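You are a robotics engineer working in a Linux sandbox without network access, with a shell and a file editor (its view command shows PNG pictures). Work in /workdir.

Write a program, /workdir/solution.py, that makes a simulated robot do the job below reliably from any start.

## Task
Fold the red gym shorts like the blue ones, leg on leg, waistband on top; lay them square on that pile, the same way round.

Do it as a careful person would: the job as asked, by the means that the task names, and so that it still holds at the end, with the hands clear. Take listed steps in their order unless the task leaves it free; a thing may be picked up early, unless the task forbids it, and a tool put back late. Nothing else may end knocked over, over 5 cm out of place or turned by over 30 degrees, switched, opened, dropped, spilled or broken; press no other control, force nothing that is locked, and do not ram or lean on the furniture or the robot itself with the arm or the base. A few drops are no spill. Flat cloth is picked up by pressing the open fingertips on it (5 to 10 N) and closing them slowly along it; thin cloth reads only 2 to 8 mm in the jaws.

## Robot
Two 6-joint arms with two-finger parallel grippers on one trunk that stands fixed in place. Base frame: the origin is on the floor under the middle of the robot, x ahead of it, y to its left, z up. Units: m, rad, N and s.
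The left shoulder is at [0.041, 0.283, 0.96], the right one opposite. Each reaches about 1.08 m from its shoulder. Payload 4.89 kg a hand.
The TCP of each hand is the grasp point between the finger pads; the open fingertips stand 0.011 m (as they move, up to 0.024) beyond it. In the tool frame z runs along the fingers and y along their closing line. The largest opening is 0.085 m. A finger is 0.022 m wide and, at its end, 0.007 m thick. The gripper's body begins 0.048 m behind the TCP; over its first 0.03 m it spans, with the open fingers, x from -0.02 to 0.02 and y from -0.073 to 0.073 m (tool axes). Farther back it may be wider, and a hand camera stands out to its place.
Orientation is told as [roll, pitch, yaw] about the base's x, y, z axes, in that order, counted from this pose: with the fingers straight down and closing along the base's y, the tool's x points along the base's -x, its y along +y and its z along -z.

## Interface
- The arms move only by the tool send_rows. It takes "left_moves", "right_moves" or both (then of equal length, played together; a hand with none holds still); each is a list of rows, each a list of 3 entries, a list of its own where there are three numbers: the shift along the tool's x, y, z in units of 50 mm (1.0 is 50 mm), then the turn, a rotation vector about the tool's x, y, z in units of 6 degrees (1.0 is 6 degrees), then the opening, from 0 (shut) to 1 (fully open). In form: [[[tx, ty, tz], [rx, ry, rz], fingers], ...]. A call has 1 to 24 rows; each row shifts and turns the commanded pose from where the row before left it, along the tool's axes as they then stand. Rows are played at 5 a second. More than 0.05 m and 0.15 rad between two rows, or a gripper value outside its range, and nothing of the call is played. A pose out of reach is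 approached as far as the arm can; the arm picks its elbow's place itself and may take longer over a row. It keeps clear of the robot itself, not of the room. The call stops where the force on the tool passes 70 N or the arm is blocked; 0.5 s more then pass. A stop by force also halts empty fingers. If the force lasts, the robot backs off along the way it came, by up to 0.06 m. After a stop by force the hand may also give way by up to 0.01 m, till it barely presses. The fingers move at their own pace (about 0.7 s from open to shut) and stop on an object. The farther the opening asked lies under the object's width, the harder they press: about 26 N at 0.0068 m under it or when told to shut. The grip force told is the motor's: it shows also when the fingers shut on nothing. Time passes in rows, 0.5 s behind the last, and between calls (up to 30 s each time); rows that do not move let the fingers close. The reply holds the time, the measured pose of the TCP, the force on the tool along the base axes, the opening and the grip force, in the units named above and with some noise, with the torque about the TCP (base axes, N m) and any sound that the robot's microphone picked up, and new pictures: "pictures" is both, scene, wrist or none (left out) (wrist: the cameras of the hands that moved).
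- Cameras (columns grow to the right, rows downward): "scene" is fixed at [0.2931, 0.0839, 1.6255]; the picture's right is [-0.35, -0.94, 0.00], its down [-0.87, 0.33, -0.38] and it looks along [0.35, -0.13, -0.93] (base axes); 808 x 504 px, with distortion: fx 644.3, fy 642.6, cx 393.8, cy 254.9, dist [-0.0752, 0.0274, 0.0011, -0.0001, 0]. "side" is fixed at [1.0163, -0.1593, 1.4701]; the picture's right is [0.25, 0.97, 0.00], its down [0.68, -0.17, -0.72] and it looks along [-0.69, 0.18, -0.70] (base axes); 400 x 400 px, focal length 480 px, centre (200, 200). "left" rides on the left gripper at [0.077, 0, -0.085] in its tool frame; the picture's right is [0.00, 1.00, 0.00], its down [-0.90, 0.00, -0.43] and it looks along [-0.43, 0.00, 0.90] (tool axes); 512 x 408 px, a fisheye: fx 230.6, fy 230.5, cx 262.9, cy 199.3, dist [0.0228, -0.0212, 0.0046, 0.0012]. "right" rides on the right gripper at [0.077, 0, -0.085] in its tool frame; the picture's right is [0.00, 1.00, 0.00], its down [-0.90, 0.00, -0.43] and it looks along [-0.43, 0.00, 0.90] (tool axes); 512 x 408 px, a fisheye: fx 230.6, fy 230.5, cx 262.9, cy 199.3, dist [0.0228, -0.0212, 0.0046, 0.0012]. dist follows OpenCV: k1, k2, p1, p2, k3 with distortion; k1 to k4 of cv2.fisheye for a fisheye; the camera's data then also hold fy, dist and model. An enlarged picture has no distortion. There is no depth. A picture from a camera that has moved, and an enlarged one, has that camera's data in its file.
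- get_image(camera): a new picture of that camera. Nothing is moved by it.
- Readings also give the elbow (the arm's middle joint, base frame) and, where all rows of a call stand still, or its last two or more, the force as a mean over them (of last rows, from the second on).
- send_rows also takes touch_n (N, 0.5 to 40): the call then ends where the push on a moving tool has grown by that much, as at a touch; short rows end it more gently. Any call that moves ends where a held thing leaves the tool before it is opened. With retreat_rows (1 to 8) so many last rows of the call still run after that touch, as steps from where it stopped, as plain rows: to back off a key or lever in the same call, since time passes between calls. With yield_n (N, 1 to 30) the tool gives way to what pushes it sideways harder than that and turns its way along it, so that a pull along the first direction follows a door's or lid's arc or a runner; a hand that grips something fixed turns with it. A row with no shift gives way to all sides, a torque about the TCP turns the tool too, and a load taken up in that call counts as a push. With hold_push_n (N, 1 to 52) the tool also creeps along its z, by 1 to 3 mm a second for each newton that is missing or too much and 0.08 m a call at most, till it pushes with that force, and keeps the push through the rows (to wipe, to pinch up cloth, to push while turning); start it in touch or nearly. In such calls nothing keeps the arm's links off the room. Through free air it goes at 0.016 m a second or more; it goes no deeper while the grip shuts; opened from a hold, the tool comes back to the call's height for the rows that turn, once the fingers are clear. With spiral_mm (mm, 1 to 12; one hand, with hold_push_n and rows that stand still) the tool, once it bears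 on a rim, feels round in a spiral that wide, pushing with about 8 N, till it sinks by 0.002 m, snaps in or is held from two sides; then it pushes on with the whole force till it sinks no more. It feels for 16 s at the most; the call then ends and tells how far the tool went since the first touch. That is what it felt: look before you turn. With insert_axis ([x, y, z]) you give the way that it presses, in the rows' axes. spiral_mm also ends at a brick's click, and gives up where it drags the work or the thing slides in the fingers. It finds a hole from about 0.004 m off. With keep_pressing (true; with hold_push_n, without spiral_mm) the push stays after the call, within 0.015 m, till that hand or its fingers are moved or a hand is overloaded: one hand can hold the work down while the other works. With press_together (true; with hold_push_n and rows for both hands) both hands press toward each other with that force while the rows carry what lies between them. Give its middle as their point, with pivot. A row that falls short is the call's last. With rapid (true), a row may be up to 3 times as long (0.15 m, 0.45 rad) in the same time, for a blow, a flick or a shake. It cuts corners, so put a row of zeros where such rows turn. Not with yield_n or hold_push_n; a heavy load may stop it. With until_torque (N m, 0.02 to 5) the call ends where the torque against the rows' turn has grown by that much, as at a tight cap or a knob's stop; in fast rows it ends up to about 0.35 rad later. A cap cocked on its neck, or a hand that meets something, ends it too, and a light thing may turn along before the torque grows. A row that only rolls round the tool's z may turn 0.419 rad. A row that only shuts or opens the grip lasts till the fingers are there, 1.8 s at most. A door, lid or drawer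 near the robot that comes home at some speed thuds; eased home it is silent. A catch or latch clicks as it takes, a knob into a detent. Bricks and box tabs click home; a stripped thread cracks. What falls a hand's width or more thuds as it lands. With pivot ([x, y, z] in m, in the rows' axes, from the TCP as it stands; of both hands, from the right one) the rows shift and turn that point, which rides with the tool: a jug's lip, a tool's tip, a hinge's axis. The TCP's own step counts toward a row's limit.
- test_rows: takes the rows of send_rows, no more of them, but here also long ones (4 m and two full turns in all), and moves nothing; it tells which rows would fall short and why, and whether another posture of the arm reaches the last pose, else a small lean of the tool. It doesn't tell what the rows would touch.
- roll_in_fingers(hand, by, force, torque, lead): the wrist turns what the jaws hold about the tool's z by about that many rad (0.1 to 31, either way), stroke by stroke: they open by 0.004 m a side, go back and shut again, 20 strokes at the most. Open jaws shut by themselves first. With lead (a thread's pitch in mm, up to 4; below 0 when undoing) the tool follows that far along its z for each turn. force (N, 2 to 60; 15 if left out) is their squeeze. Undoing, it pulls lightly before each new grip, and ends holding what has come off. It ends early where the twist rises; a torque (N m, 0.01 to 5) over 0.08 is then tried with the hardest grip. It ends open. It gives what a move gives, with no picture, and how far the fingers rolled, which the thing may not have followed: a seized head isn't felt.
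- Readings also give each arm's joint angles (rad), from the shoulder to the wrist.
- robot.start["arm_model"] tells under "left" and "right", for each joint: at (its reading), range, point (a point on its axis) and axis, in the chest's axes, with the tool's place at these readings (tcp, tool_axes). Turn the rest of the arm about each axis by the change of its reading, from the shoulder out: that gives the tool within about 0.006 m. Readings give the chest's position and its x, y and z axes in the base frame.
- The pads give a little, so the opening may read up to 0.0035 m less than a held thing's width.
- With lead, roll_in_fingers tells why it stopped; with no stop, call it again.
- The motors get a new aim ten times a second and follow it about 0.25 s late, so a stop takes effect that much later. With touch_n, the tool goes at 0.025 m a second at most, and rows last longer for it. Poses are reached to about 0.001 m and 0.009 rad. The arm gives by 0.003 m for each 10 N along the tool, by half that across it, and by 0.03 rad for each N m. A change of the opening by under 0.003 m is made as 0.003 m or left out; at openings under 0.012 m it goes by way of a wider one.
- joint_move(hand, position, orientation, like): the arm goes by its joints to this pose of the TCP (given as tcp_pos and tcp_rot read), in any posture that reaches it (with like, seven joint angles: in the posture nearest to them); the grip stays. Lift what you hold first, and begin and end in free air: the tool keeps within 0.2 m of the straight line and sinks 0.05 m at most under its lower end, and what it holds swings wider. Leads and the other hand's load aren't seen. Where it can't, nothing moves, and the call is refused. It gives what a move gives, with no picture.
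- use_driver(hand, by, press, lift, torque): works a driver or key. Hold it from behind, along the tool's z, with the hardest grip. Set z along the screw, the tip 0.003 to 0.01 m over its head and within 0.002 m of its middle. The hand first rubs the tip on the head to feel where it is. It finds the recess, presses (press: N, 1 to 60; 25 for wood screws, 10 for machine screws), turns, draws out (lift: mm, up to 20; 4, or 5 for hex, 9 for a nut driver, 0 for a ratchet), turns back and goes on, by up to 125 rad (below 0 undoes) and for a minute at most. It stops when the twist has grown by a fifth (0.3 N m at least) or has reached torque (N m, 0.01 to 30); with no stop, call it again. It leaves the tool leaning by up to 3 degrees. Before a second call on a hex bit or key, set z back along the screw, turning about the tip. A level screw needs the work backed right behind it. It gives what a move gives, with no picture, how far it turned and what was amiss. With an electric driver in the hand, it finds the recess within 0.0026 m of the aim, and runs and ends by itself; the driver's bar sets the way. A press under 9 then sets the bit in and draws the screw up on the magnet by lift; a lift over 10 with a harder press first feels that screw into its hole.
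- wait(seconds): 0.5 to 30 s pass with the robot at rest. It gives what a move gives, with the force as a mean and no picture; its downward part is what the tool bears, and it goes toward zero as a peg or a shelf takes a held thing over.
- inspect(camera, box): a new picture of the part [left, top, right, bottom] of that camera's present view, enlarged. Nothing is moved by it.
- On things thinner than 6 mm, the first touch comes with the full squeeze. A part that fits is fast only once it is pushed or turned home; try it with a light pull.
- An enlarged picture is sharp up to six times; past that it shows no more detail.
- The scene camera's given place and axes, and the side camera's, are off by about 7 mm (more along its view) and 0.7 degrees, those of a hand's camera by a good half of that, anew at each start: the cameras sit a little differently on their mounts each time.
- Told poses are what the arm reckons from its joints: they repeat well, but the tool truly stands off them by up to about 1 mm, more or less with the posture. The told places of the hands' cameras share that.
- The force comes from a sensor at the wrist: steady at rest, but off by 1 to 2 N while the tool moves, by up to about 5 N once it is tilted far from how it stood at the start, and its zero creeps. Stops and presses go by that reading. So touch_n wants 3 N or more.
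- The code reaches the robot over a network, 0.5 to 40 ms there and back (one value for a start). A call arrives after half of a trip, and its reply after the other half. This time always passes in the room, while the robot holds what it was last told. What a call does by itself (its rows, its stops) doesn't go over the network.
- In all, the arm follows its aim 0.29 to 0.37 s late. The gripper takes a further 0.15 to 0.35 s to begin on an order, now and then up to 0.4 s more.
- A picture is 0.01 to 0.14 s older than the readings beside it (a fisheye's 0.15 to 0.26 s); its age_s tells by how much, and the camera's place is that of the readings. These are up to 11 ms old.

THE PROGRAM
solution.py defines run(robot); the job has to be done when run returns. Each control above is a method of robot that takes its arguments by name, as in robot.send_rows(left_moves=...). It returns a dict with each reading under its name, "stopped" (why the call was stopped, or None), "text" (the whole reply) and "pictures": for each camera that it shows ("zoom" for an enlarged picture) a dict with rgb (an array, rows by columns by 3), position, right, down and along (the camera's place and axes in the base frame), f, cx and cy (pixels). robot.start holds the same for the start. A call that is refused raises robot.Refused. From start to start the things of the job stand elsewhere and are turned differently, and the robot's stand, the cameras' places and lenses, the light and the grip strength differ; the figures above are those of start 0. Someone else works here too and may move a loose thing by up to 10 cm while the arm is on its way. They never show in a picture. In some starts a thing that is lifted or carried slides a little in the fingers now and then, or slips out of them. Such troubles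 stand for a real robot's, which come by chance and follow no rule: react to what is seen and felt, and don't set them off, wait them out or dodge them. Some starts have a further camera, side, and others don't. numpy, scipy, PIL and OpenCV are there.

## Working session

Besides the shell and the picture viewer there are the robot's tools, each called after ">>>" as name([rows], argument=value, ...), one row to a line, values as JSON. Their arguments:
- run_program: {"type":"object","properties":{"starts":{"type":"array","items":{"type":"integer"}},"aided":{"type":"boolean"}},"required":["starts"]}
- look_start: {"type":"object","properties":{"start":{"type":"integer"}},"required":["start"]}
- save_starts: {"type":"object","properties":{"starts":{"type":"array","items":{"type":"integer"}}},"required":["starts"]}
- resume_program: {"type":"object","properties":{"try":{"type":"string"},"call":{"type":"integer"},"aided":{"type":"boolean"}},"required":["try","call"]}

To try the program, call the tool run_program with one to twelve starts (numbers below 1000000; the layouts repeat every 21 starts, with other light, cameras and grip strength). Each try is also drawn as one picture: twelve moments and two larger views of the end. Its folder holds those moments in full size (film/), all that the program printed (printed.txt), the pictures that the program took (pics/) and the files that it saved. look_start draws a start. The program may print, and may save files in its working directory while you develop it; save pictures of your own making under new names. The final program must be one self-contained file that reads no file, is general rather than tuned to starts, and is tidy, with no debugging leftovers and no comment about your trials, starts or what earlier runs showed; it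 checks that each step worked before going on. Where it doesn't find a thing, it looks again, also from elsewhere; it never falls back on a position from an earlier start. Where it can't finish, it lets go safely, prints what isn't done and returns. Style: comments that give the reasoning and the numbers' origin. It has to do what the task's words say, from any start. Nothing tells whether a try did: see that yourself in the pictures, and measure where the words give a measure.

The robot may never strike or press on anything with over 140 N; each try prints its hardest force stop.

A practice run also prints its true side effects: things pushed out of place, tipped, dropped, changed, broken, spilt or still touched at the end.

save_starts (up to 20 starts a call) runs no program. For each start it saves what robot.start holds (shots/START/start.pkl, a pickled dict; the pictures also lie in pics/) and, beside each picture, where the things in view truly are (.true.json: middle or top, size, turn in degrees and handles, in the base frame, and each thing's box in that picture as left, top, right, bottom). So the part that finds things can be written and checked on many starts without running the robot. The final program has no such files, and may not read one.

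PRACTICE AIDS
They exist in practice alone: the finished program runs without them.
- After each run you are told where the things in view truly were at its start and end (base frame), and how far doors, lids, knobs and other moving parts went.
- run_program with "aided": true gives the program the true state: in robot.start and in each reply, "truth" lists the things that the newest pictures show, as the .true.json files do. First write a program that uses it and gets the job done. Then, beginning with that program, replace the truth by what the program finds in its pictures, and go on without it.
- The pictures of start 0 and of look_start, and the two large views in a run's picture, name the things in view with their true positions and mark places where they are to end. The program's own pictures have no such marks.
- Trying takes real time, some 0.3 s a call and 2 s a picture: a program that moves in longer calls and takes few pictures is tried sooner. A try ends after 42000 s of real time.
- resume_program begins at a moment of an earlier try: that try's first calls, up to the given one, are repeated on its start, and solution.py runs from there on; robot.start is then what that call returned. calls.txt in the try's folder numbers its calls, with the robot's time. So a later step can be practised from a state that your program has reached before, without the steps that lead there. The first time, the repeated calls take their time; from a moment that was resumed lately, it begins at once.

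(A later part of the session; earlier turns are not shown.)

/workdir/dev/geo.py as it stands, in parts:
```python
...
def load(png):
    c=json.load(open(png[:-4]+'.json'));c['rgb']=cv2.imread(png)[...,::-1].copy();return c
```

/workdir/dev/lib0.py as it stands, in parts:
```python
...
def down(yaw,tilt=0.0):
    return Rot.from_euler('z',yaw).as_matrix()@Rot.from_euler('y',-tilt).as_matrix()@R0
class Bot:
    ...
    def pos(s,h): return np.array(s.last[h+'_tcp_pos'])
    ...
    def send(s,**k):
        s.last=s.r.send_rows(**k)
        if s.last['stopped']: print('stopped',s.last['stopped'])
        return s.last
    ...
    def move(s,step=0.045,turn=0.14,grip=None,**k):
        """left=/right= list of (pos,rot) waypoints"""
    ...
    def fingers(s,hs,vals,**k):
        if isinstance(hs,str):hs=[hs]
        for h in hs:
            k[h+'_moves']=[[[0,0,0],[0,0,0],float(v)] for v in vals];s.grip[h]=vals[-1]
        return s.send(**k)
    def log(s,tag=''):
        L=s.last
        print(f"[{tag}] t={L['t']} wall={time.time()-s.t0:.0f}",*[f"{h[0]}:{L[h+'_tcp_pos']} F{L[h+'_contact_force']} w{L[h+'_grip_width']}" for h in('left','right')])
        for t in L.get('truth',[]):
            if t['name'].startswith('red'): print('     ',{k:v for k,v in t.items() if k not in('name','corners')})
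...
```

View /workdir/pics/a.png

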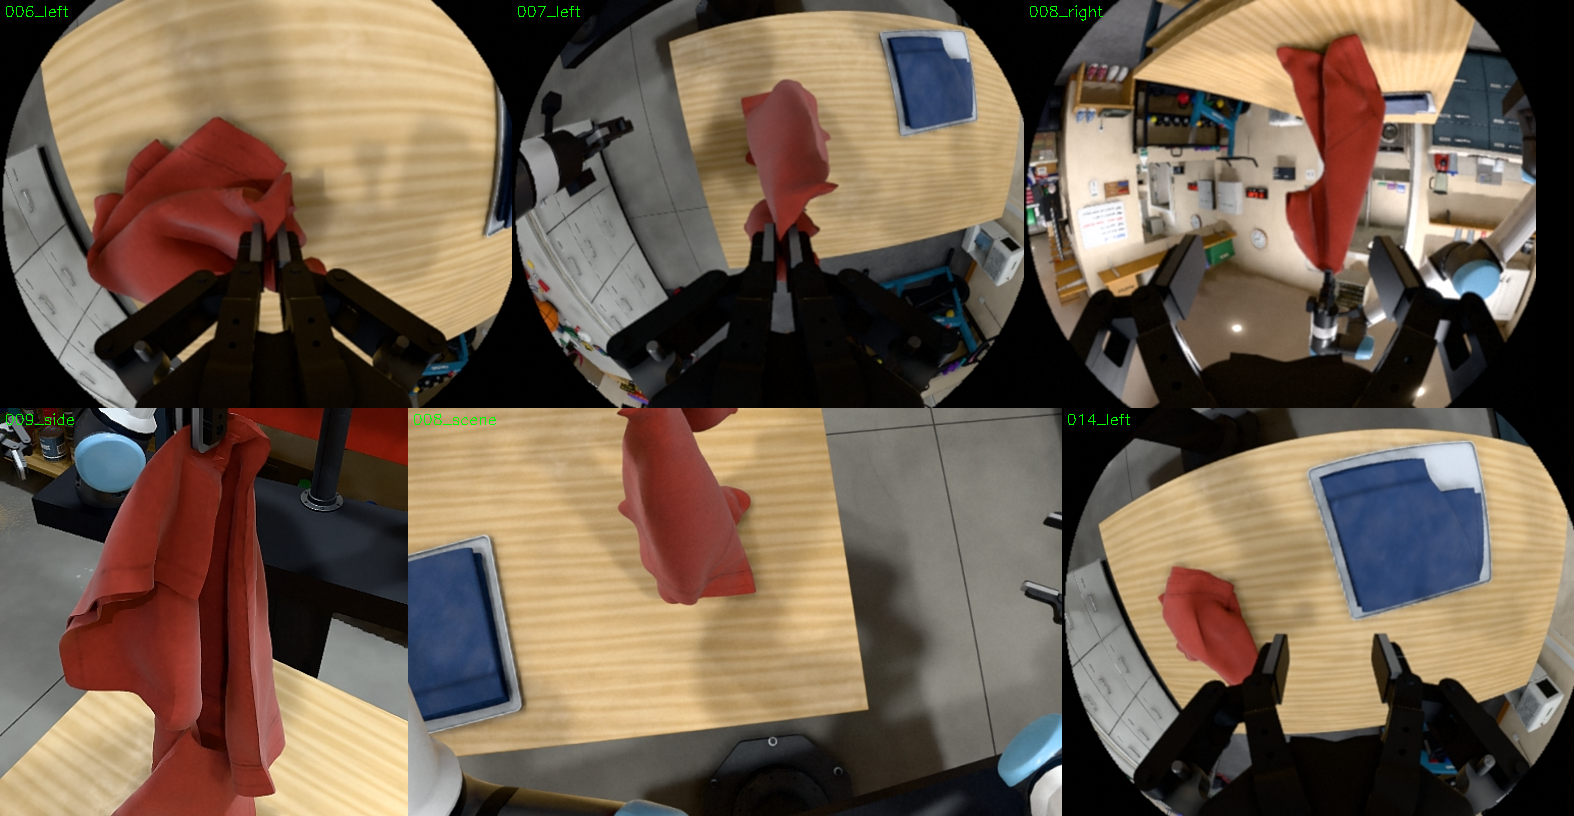

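>>> save_starts(starts=[37,58,79,100,121])

```text
shots/37: start.pkl, pics/000_scene.true.json, pics/000_right.true.json, pics/000_left.true.json, pics/000_side.true.json
shots/58: start.pkl, pics/000_scene.true.json, pics/000_right.true.json, pics/000_left.true.json, pics/000_side.true.json
shots/79: start.pkl, pics/000_scene.true.json, pics/000_right.true.json, pics/000_left.true.json, pics/000_side.true.json
shots/100: start.pkl, pics/000_scene.true.json, pics/000_right.true.json, pics/000_left.true.json, pics/000_side.true.json
shots/121: start.pkl, pics/000_scene.true.json, pics/000_right.true.json, pics/000_left.true.json, pics/000_side.true.json
```

```bash
cd /workdir; which gcc cc g++ clang tcc rustc go; python --version; python - <<'E'
import pickle
for i in (16,37,58,79,100,121):
    s=pickle.load(open(f'shots/{i}/start.pkl','rb'));print(i,list(s['pictures']),s['pictures']['scene']['position'],s['left_tcp_pos'],s['right_tcp_pos'])
E
cat shots/37/pics/000_scene.true.json
```

```text
Python 3.13.15
16 ['scene', 'right', 'left', 'side'] [0.3945 0.055  1.6578] [0.6082, 0.1899, 1.0627] [0.5187, -0.2126, 1.0668]
37 ['scene', 'right', 'left', 'side'] [0.1995 0.0024 1.6193] [0.6054, 0.1851, 1.0355] [0.5975, -0.233, 1.0238]
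58 ['scene', 'right', 'left', 'side'] [0.2097 0.1534 1.6512] [0.5827, 0.286, 1.0537] [0.5292, -0.1865, 1.1123]
79 ['scene', 'right', 'left', 'side'] [ 0.1761 -0.013   1.5901] [0.5277, 0.1886, 1.1163] [0.5283, -0.1883, 1.0733]
100 ['scene', 'right', 'left', 'side'] [ 0.4757 -0.0794  1.6697] [0.5788, 0.2033, 1.0409] [0.5873, -0.2102, 1.0626]
121 ['scene', 'right', 'left', 'side'] [ 0.3446 -0.0663  1.7167] [0.5777, 0.2021, 1.0291] [0.608, -0.3388, 1.04]
{"time_s": 0.0, "things": [{"name": "red gym shorts", "centre": [0.595, -0.047, 0.782], "corners": [[0.68, -0.137, 0.787], [0.668, 0.066, 0.752], [0.492, 0.036, 0.758], [0.525, -0.155, 0.755]], "top_z": 0.863, "own_corners": [[0.633, -0.068, 0.751], [0.66, 0.053, 0.751], [0.559, 0.086, 0.756], [0.498, -0.029, 0.752]], "lies_open": 0.19, "neck": [0.59, 0.032, 0.751], "box": [309, 167, 487, 310]}]}which: no gcc in (/usr/local/sbin:/usr/local/bin:/usr/sbin:/usr/bin:/sbin:/bin)
which: no cc in (/usr/local/sbin:/usr/local/bin:/usr/sbin:/usr/bin:/sbin:/bin)
which: no g++ in (/usr/local/sbin:/usr/local/bin:/usr/sbin:/usr/bin:/sbin:/bin)
which: no clang in (/usr/local/sbin:/usr/local/bin:/usr/sbin:/usr/bin:/sbin:/bin)
which: no tcc in (/usr/local/sbin:/usr/local/bin:/usr/sbin:/usr/bin:/sbin:/bin)
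which: no rustc in (/usr/local/sbin:/usr/local/bin:/usr/sbin:/usr/bin:/sbin:/bin)
which: no go in (/usr/local/sbin:/usr/local/bin:/usr/sbin:/usr/bin:/sbin:/bin)
```

```bash
cd /workdir; cat >> dev/lib0.py <<'E'
    def truth(s):
        T=[t for t in s.last.get('truth',[]) if t['name'].startswith('red')]
        if T: s.T=T[0]
        return s.T
    def qpinch(s,h,xy,yaw,op=0.5,tilt=0,ztop=0.88,f=6,zlow=0.79,mode=0):
        R=down(yaw,tilt)
        s.move(**{h:[((xy[0],xy[1],ztop),R),((xy[0],xy[1],zlow),R)]},grip=op)
        s.move(**{h:((xy[0],xy[1],0.755),R)},touch_n=4);s.log('touch')
        if mode==0: s.fingers(h,[op/2,0,0],hold_push_n=f)
        elif mode==1: s.fingers(h,[0,0])
        elif mode==2:
            n=6
            s.send(**{h+'_moves':[[[0,0,-0.0004/0.05],[0,0,0],op*(1-(i+1)/n)] for i in range(n)]+[[[0,0,0],[0,0,0],0]]*2});s.grip[h]=0
        s.log('shut')
def heading(h,p):
    b=np.array([0.06,0.42 if h=='left' else -0.42]);d=np.array(p[:2])-b
    return np.arctan2(d[1],d[0])
def variant(robot):
    p=robot.start['pictures']['scene']['position'][0]
    return int(np.argmin([abs(p-x) for x in (0.3945,0.1995,0.2097,0.1761,0.4757,0.3446)]))
E
cat > dev/e2.py <<'E'
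def run(robot):
    import os;print(os.getcwd(),time.time())
    b=Bot(robot);v=variant(robot);print('variant',v)
    T=b.truth();c=np.array(T['own_corners']);ctr=np.array(T['centre'])
    a=c[3]+0.012*(ctr-c[3])/np.linalg.norm(ctr-c[3])
    b.move(left=((0.5,0.42,1.15),None))
    b.qpinch('right',a,-0.2,op=0.45,mode=v%3)
    b.move(right=(b.pos('right')+[0,0,0.08],None),step=0.03,pictures='wrist');b.log('lift')
    if v in(0,1,2):
        P=np.array([0.62,0.0,1.5])
        b.move(right=[((0.55,-0.02,1.1),None),(P,down(0.6,0.9))],pictures='scene');b.log('hang')
        b.move(left=((0.45,0.38,1.12),down(-1.15+np.pi*0,1.35)),pictures='wrist');b.log('look')
        robot.inspect(camera='left',box=[150,40,380,330])
    if v==0:
        b.move(left=((0.5,0.42,1.15),down(0)))
        b.move(right=[((0.85,0.05,1.42),down(0.5,0.9)),((0.45,-0.02,0.9),down(0.3,0)),((0.38,-0.03,0.80),down(0.3,0))],step=0.04);b.log('lay')
    if v==1:
        b.move(left=((0.5,0.42,1.15),down(0)))
        b.move(right=[((0.42,0.0,1.42),down(0.5,0.9)),((0.9,0.05,0.9),down(0.5,0.5)),((0.95,0.05,0.80),down(0.5,0.5))],step=0.04);b.log('lay')
    if v==2:
        c=np.array(b.truth()['own_corners']);q=c[2]
        yaw=heading('left',q);R=down(yaw,1.35);z=R[:,2]
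        b.move(left=[(q-0.12*z+[0,0,0.01],R)],pictures='wrist')
        c=np.array(b.truth()['own_corners']);q=c[2]
        b.move(left=[(q+0.015*z+[0,0,0.01],R)],step=0.02,pictures='wrist');b.log('at')
        b.fingers('left',[0,0],pictures='both');b.log('shut')
        b.move(left=((0.85,0.2,1.27),down(-0.3,0.7)),right=((0.85,-0.17,1.27),down(0.3,0.7)),step=0.03,pictures='both');b.log('spread')
        b.move(left=[((0.9,0.24,1.2),down(-0.3,0.7)),((0.5,0.22,0.84),down(-0.3,0)),((0.44,0.21,0.79),down(-0.3,0))],right=[((0.9,-0.13,1.2),down(0.3,0.7)),((0.5,-0.15,0.84),down(0.3,0)),((0.44,-0.16,0.79),down(0.3,0))],step=0.03);b.log('lay')
        b.fingers('left',[0.5]);b.move(left=(b.pos('left')+[0,0,0.1],None))
    if v==3:
        b.move(right=[((0.45,-0.05,1.1),None),((0.85,0.05,1.1),down(0.3,0.3)),((0.95,0.07,0.8),down(0.3,0.5))],step=0.04);b.log('lay')
    b.fingers('right',[0.5]);b.move(right=[(b.pos('right')+[0,0,0.1],None),((0.5,-0.45,1.15),down(0))])
    b.move(left=((0.68,0.05,1.22),down(0,-0.3)),grip=1,pictures='both');b.log('end')
    robot.inspect(camera='left',box=[110,20,410,300])
    print(time.time())
E
cat dev/lib0.py dev/e2.py > solution.py
```

```text
(no output)
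```

>>> run_program(starts=[16,37,58,79], aided=true)

```text
start 16: the program ran to its end; ended at 29 s after 15 calls; force stops 0; side effects: none; picture: runs/006_start16/film.png
truly, at the start (base frame, m): red gym shorts middle [0.595, -0.047, 0.782], its own corners (two of the hem, then the upper outer ends) [[0.633, -0.068, 0.751], [0.66, 0.053, 0.751], [0.559, 0.086, 0.756], [0.498, -0.029, 0.752]], the middle of its top edge [0.59, 0.032, 0.751], 19% lying open
truly, at the end (base frame, m): red gym shorts middle [0.813, 0.07, 0.782], its own corners (two of the hem, then the upper outer ends) [[0.849, -0.042, 0.751], [0.804, 0.01, 0.751], [0.7, 0.128, 0.756], [0.766, 0.17, 0.751]], the middle of its top edge [0.74, 0.106, 0.763], 17% lying open
ded pose now lies on the row's line, as far along as the tool got
[touch] t=5.6 wall=27 l:[0.4999, 0.4194, 1.1503] F[0.5, -0.4, 0.4] w0.0851 r:[0.5095, -0.031, 0.7789] F[0.0, 0.0, 2.7] w0.0383
      {'centre': [0.594, -0.047, 0.782], 'top_z': 0.863, 'own_corners': [[0.633, -0.068, 0.751], [0.66, 0.053, 0.752], [0.559, 0.086, 0.756], [0.498, -0.03, 0.751]], 'lies_open': 0.19, 'neck': [0.59, 0.032, 0.751]}
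[shut] t=8.8 wall=86 l:[0.4999, 0.4195, 1.1503] F[0.8, -0.5, 0.0] w0.0851 r:[0.5105, -0.0303, 0.781] F[1.9, 1.2, 6.3] w0.0032
      {'centre': [0.593, -0.049, 0.782], 'top_z': 0.863, 'own_corners': [[0.633, -0.068, 0.751], [0.655, 0.057, 0.752], [0.545, 0.078, 0.757], [0.498, -0.035, 0.751]], 'lies_open': 0.18, 'neck': [0.583, 0.029, 0.751]}
[lift] t=10.1 wall=106 l:[0.5001, 0.4194, 1.1502] F[0.7, -0.2, 0.1] w0.0851 r:[0.5093, -0.0309, 0.8587] F[0.4, -0.6, -0.9] w0.0032
      {'centre': [0.596, -0.052, 0.79], 'top_z': 0.871, 'own_corners': [[0.633, -0.068, 0.751], [0.652, 0.06, 0.751], [0.519, 0.044, 0.751], [0.496, -0.033, 0.752]], 'lies_open': 0.19, 'neck': [0.56, -0.001, 0.757]}
[hang] t=14.1 wall=159 l:[0.5001, 0.4194, 1.1503] F[0.5, -0.4, -0.1] w0.0851 r:[0.6211, 0.0005, 1.5003] F[0.1, -0.9, -1.9] w0.0032
      {'centre': [0.662, 0.024, 1.284], 'top_z': 1.511, 'own_corners': [[0.699, -0.049, 0.996], [0.653, -0.004, 1.086], [0.604, -0.006, 1.394], [0.628, 0.104, 1.264]], 'lies_open': 0.11, 'neck': [0.639, 0.023, 1.403]}
[look] t=17.4 wall=197 l:[0.4501, 0.3804, 1.1201] F[1.3, -3.3, -0.1] w0.0851 r:[0.6211, 0.0009, 1.4996] F[-0.1, -0.8, -1.5] w0.0032
      {'centre': [0.661, 0.022, 1.284], 'top_z': 1.51, 'own_corners': [[0.682, -0.062, 0.996], [0.648, -0.003, 1.085], [0.602, -0.003, 1.394], [0.636, 0.104, 1.263]], 'lies_open': 0.11, 'neck': [0.639, 0.024, 1.403]}
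[lay] t=24.2 wall=271 l:[0.4998, 0.4196, 1.1503] F[0.2, 0.1, 0.1] w0.0851 r:[0.7814, 0.0486, 1.3044] F[-0.1, -1.1, -1.7] w0.0032
      {'centre': [0.827, 0.073, 1.084], 'top_z': 1.311, 'own_corners': [[0.848, -0.004, 0.792], [0.821, 0.057, 0.884], [0.761, 0.048, 1.194], [0.806, 0.157, 1.066]], 'lies_open': 0.11, 'neck': [0.801, 0.07, 1.203]}
[end] t=29.4 wall=302 l:[0.6422, 0.1289, 1.2051] F[-0.1, 0.1, -0.3] w0.0851 r:[0.7813, 0.0485, 1.3994] F[-0.5, -1.1, 0.9] w0.0432
      {'centre': [0.813, 0.07, 0.782], 'top_z': 0.858, 'own_corners': [[0.849, -0.042, 0.751], [0.804, 0.01, 0.751], [0.7, 0.128, 0.756], [0.766, 0.17, 0.751]], 'lies_open': 0.17, 'neck': [0.74, 0.106, 0.763]}
1798998621.1183445

start 37: the program ran to its end; ended at 37 s after 15 calls; force stops 0; side effects: none; picture: runs/006_start37/film.png
truly, at the start (base frame, m): red gym shorts middle [0.595, -0.047, 0.782], its own corners (two of the hem, then the upper outer ends) [[0.633, -0.068, 0.751], [0.66, 0.053, 0.751], [0.559, 0.086, 0.756], [0.498, -0.029, 0.752]], the middle of its top edge [0.59, 0.032, 0.751], 19% lying open
truly, at the end (base frame, m): red gym shorts middle [0.828, 0.016, 0.766], its own corners (two of the hem, then the upper outer ends) [[0.636, -0.059, 0.751], [0.655, 0.014, 0.753], [0.884, 0.06, 0.77], [0.812, 0.146, 0.769]], the middle of its top edge [0.914, 0.051, 0.761], 33% lying open
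nded pose now lies on the row's line, as far along as the tool got
[touch] t=5.9 wall=27 l:[0.4997, 0.4196, 1.1497] F[0.2, -0.1, -0.3] w0.0853 r:[0.5097, -0.0314, 0.7788] F[-0.9, 0.0, 3.1] w0.0384
      {'centre': [0.594, -0.047, 0.782], 'top_z': 0.863, 'own_corners': [[0.633, -0.068, 0.751], [0.66, 0.053, 0.752], [0.558, 0.086, 0.756], [0.498, -0.03, 0.751]], 'lies_open': 0.18, 'neck': [0.59, 0.032, 0.751]}
[shut] t=8.8 wall=79 l:[0.4996, 0.4195, 1.1497] F[0.2, -0.5, -0.3] w0.0853 r:[0.5104, -0.0304, 0.7815] F[1.0, 1.5, 6.5] w0.0031
      {'centre': [0.593, -0.049, 0.782], 'top_z': 0.863, 'own_corners': [[0.633, -0.068, 0.751], [0.655, 0.057, 0.752], [0.543, 0.078, 0.756], [0.497, -0.037, 0.751]], 'lies_open': 0.19, 'neck': [0.582, 0.03, 0.751]}
[lift] t=10.1 wall=103 l:[0.4997, 0.4195, 1.1496] F[0.2, -0.4, -0.3] w0.0853 r:[0.5099, -0.0312, 0.8583] F[0.8, 0.1, -1.7] w0.0031
      {'centre': [0.596, -0.052, 0.79], 'top_z': 0.871, 'own_corners': [[0.633, -0.068, 0.751], [0.651, 0.06, 0.751], [0.518, 0.044, 0.751], [0.495, -0.035, 0.751]], 'lies_open': 0.19, 'neck': [0.561, 0.001, 0.756]}
[hang] t=14.1 wall=158 l:[0.4998, 0.4194, 1.1496] F[0.2, -0.6, -0.2] w0.0853 r:[0.62, -0.0014, 1.5004] F[0.3, 0.0, -1.3] w0.0028
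      {'centre': [0.662, 0.024, 1.287], 'top_z': 1.512, 'own_corners': [[0.69, -0.058, 0.998], [0.657, -0.009, 1.091], [0.604, -0.005, 1.395], [0.634, 0.105, 1.267]], 'lies_open': 0.11, 'neck': [0.635, 0.026, 1.405]}
[look] t=17.4 wall=196 l:[0.4503, 0.3801, 1.1199] F[2.0, -1.8, 0.5] w0.0853 r:[0.6202, -0.0014, 1.5001] F[0.5, 0.2, -0.6] w0.0028
      {'centre': [0.661, 0.021, 1.287], 'top_z': 1.512, 'own_corners': [[0.676, -0.065, 0.998], [0.652, -0.012, 1.091], [0.601, -0.003, 1.395], [0.64, 0.104, 1.266]], 'lies_open': 0.11, 'neck': [0.635, 0.026, 1.405]}
[lay] t=27.6 wall=310 l:[0.5003, 0.4199, 1.1505] F[0.1, 0.0, -0.2] w0.0853 r:[0.9503, 0.0493, 0.8001] F[-0.4, 0.0, 2.4] w0.0028
      {'centre': [0.828, 0.019, 0.767], 'top_z': 0.81, 'own_corners': [[0.636, -0.059, 0.751], [0.655, 0.014, 0.753], [0.886, 0.054, 0.774], [0.812, 0.146, 0.77]], 'lies_open': 0.32, 'neck': [0.915, 0.051, 0.76]}
[end] t=36.9 wall=348 l:[0.6632, 0.0869, 1.2116] F[0.0, 0.1, -0.8] w0.0853 r:[0.5001, -0.4489, 1.151] F[0.0, -0.3, -0.3] w0.0428
      {'centre': [0.828, 0.016, 0.766], 'top_z': 0.814, 'own_corners': [[0.636, -0.059, 0.751], [0.655, 0.014, 0.753], [0.884, 0.06, 0.77], [0.812, 0.146, 0.769]], 'lies_open': 0.33, 'neck': [0.914, 0.051, 0.761]}
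1798998668.9281337

start 58: the program ran to its end; ended at 51 s after 20 calls; force stops 0; side effects: none; picture: runs/006_start58/film.png
truly, at the start (base frame, m): red gym shorts middle [0.595, -0.047, 0.782], its own corners (two of the hem, then the upper outer ends) [[0.633, -0.068, 0.751], [0.66, 0.053, 0.751], [0.559, 0.086, 0.756], [0.498, -0.029, 0.752]], the middle of its top edge [0.59, 0.032, 0.751], 19% lying open; folded blue shorts middle [0.614, 0.578, 0.778], turned 90.0 degrees; folded blue shorts middle [0.621, 0.576, 0.762], turned 89.0 degrees; linen tray middle [0.611, 0.575, 0.756], turned 90.0 degrees
truly, at the end (base frame, m): red gym shorts middle [0.714, 0.2, 0.765], its own corners (two of the hem, then the upper outer ends) [[0.705, 0.05, 0.752], [0.891, 0.289, 0.757], [0.445, 0.217, 0.759], [0.754, 0.346, 0.751]], the middle of its top edge [0.616, 0.295, 0.752], 36% lying open
wall=228 l:[0.5003, 0.4201, 1.1498] F[0.1, -0.1, -0.1] w0.0853 r:[0.6216, 0.0008, 1.4992] F[-2.4, 2.6, 0.7] w0.0023
      {'centre': [0.663, 0.028, 1.276], 'top_z': 1.506, 'own_corners': [[0.682, -0.043, 0.986], [0.648, 0.008, 1.076], [0.601, 0.025, 1.382], [0.652, 0.103, 1.256]], 'lies_open': 0.1, 'neck': [0.629, 0.024, 1.401]}
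[look] t=22.6 wall=261 l:[0.4499, 0.3796, 1.1204] F[0.2, 1.2, 2.3] w0.0853 r:[0.6212, 0.0002, 1.4998] F[-2.7, 2.1, 1.4] w0.0023
      {'centre': [0.66, 0.024, 1.277], 'top_z': 1.507, 'own_corners': [[0.67, -0.056, 0.988], [0.644, 0.002, 1.076], [0.599, 0.025, 1.383], [0.649, 0.1, 1.256]], 'lies_open': 0.11, 'neck': [0.626, 0.021, 1.402]}
[at] t=27.7 wall=318 l:[0.6118, 0.0156, 1.3899] F[-1.7, 1.3, 1.7] w0.0853 r:[0.6214, 0.0002, 1.4997] F[-2.4, 1.9, 1.2] w0.0023
      {'centre': [0.665, 0.012, 1.276], 'top_z': 1.506, 'own_corners': [[0.67, -0.076, 0.991], [0.647, -0.015, 1.077], [0.615, 0.013, 1.377], [0.668, 0.088, 1.253]], 'lies_open': 0.11, 'neck': [0.633, 0.01, 1.401]}
[shut] t=30.6 wall=347 l:[0.612, 0.0158, 1.3895] F[-2.3, 1.1, 1.5] w0.0017 r:[0.6214, 0.0003, 1.4997] F[-2.3, 2.0, 1.3] w0.0023
      {'centre': [0.663, 0.02, 1.276], 'top_z': 1.506, 'own_corners': [[0.675, -0.067, 0.989], [0.647, 0.0, 1.076], [0.634, 0.0, 1.379], [0.644, 0.091, 1.252]], 'lies_open': 0.11, 'neck': [0.646, 0.006, 1.4]}
stopped stopped in row 10 (right hand): the held thing left the tool; the commanded pose is now the measured one
[spread] t=32.9 wall=368 l:[0.7821, 0.1476, 1.3032] F[-1.1, 0.4, 0.9] w0.0017 r:[0.7855, -0.1206, 1.335] F[-1.4, 2.0, 3.5] w0.0
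      {'centre': [0.816, 0.212, 0.974], 'top_z': 1.299, 'own_corners': [[0.728, 0.057, 0.752], [0.862, 0.406, 0.902], [0.796, 0.141, 1.281], [0.748, 0.278, 0.974]], 'lies_open': 0.22, 'neck': [0.792, 0.257, 1.123]}
[lay] t=39.9 wall=420 l:[0.4399, 0.2097, 0.7903] F[2.0, -0.6, 0.2] w0.0017 r:[0.4394, -0.1599, 0.7901] F[0.4, 0.5, 0.7] w0.0
      {'centre': [0.711, 0.2, 0.766], 'top_z': 0.807, 'own_corners': [[0.705, 0.05, 0.752], [0.89, 0.291, 0.759], [0.433, 0.212, 0.764], [0.754, 0.346, 0.751]], 'lies_open': 0.37, 'neck': [0.613, 0.294, 0.752]}
[end] t=50.7 wall=439 l:[0.663, 0.0631, 1.1956] F[0.6, -0.1, 0.3] w0.0853 r:[0.499, -0.4502, 1.1493] F[-0.2, 0.3, 0.2] w0.0423
      {'centre': [0.714, 0.2, 0.765], 'top_z': 0.807, 'own_corners': [[0.705, 0.05, 0.752], [0.891, 0.289, 0.757], [0.445, 0.217, 0.759], [0.754, 0.346, 0.751]], 'lies_open': 0.36, 'neck': [0.616, 0.295, 0.752]}
1798998759.3061097

start 79: the program ran to its end; ended at 30 s after 11 calls; force stops 0; side effects: none; picture: runs/006_start79/film.png
truly, at the start (base frame, m): red gym shorts middle [0.595, -0.047, 0.782], its own corners (two of the hem, then the upper outer ends) [[0.633, -0.068, 0.751], [0.66, 0.053, 0.751], [0.559, 0.086, 0.756], [0.498, -0.029, 0.752]], the middle of its top edge [0.59, 0.032, 0.751], 19% lying open
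truly, at the end (base frame, m): red gym shorts middle [0.9, 0.044, 0.769], its own corners (two of the hem, then the upper outer ends) [[0.751, -0.022, 0.751], [0.718, 0.106, 0.762], [0.942, 0.038, 0.776], [0.868, 0.106, 0.782]], the middle of its top edge [1.003, 0.025, 0.78], 30% lying open
/workdir/runs/006_start79 1798998319.9303937
variant 3
stopped stopped in row 1 (right hand): the force on the tool changed by as much as was asked; the commanded pose now lies on the row's line, as far along as the tool got
[touch] t=5.7 wall=25 l:[0.5002, 0.4198, 1.15] F[-0.4, 0.1, 0.0] w0.0853 r:[0.5094, -0.0309, 0.7792] F[-0.3, -0.1, 2.5] w0.0382
      {'centre': [0.594, -0.047, 0.782], 'top_z': 0.863, 'own_corners': [[0.633, -0.068, 0.751], [0.66, 0.053, 0.752], [0.559, 0.086, 0.756], [0.498, -0.029, 0.751]], 'lies_open': 0.19, 'neck': [0.59, 0.032, 0.751]}
[shut] t=12.8 wall=141 l:[0.5001, 0.4198, 1.15] F[-0.3, -0.1, 0.0] w0.0853 r:[0.5102, -0.0306, 0.7814] F[1.0, 2.0, 6.2] w0.004
      {'centre': [0.593, -0.049, 0.782], 'top_z': 0.863, 'own_corners': [[0.633, -0.068, 0.751], [0.656, 0.056, 0.752], [0.547, 0.079, 0.757], [0.498, -0.035, 0.751]], 'lies_open': 0.18, 'neck': [0.584, 0.03, 0.751]}
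[lift] t=14.1 wall=162 l:[0.5002, 0.4197, 1.15] F[-0.3, 0.0, 0.0] w0.0853 r:[0.5096, -0.0309, 0.8587] F[0.5, 0.1, -1.1] w0.0036
      {'centre': [0.596, -0.052, 0.79], 'top_z': 0.87, 'own_corners': [[0.633, -0.068, 0.751], [0.652, 0.06, 0.751], [0.52, 0.045, 0.751], [0.495, -0.034, 0.752]], 'lies_open': 0.19, 'neck': [0.561, 0.0, 0.756]}
[lay] t=20.8 wall=248 l:[0.5001, 0.4198, 1.15] F[0.1, -0.5, -0.4] w0.0853 r:[0.9491, 0.0705, 0.8029] F[-2.4, -0.4, 1.7] w0.0036
      {'centre': [0.9, 0.044, 0.767], 'top_z': 0.82, 'own_corners': [[0.751, -0.022, 0.751], [0.718, 0.106, 0.762], [0.941, 0.039, 0.772], [0.868, 0.105, 0.782]], 'lies_open': 0.3, 'neck': [1.003, 0.025, 0.778]}
[end] t=30.1 wall=297 l:[0.6619, 0.0853, 1.213] F[-0.2, -0.3, -0.3] w0.0853 r:[0.4999, -0.4493, 1.1497] F[-0.1, 0.2, -0.4] w0.0425
      {'centre': [0.9, 0.044, 0.769], 'top_z': 0.829, 'own_corners': [[0.751, -0.022, 0.751], [0.718, 0.106, 0.762], [0.942, 0.038, 0.776], [0.868, 0.106, 0.782]], 'lies_open': 0.3, 'neck': [1.003, 0.025, 0.78]}
1798998617.3794749
```

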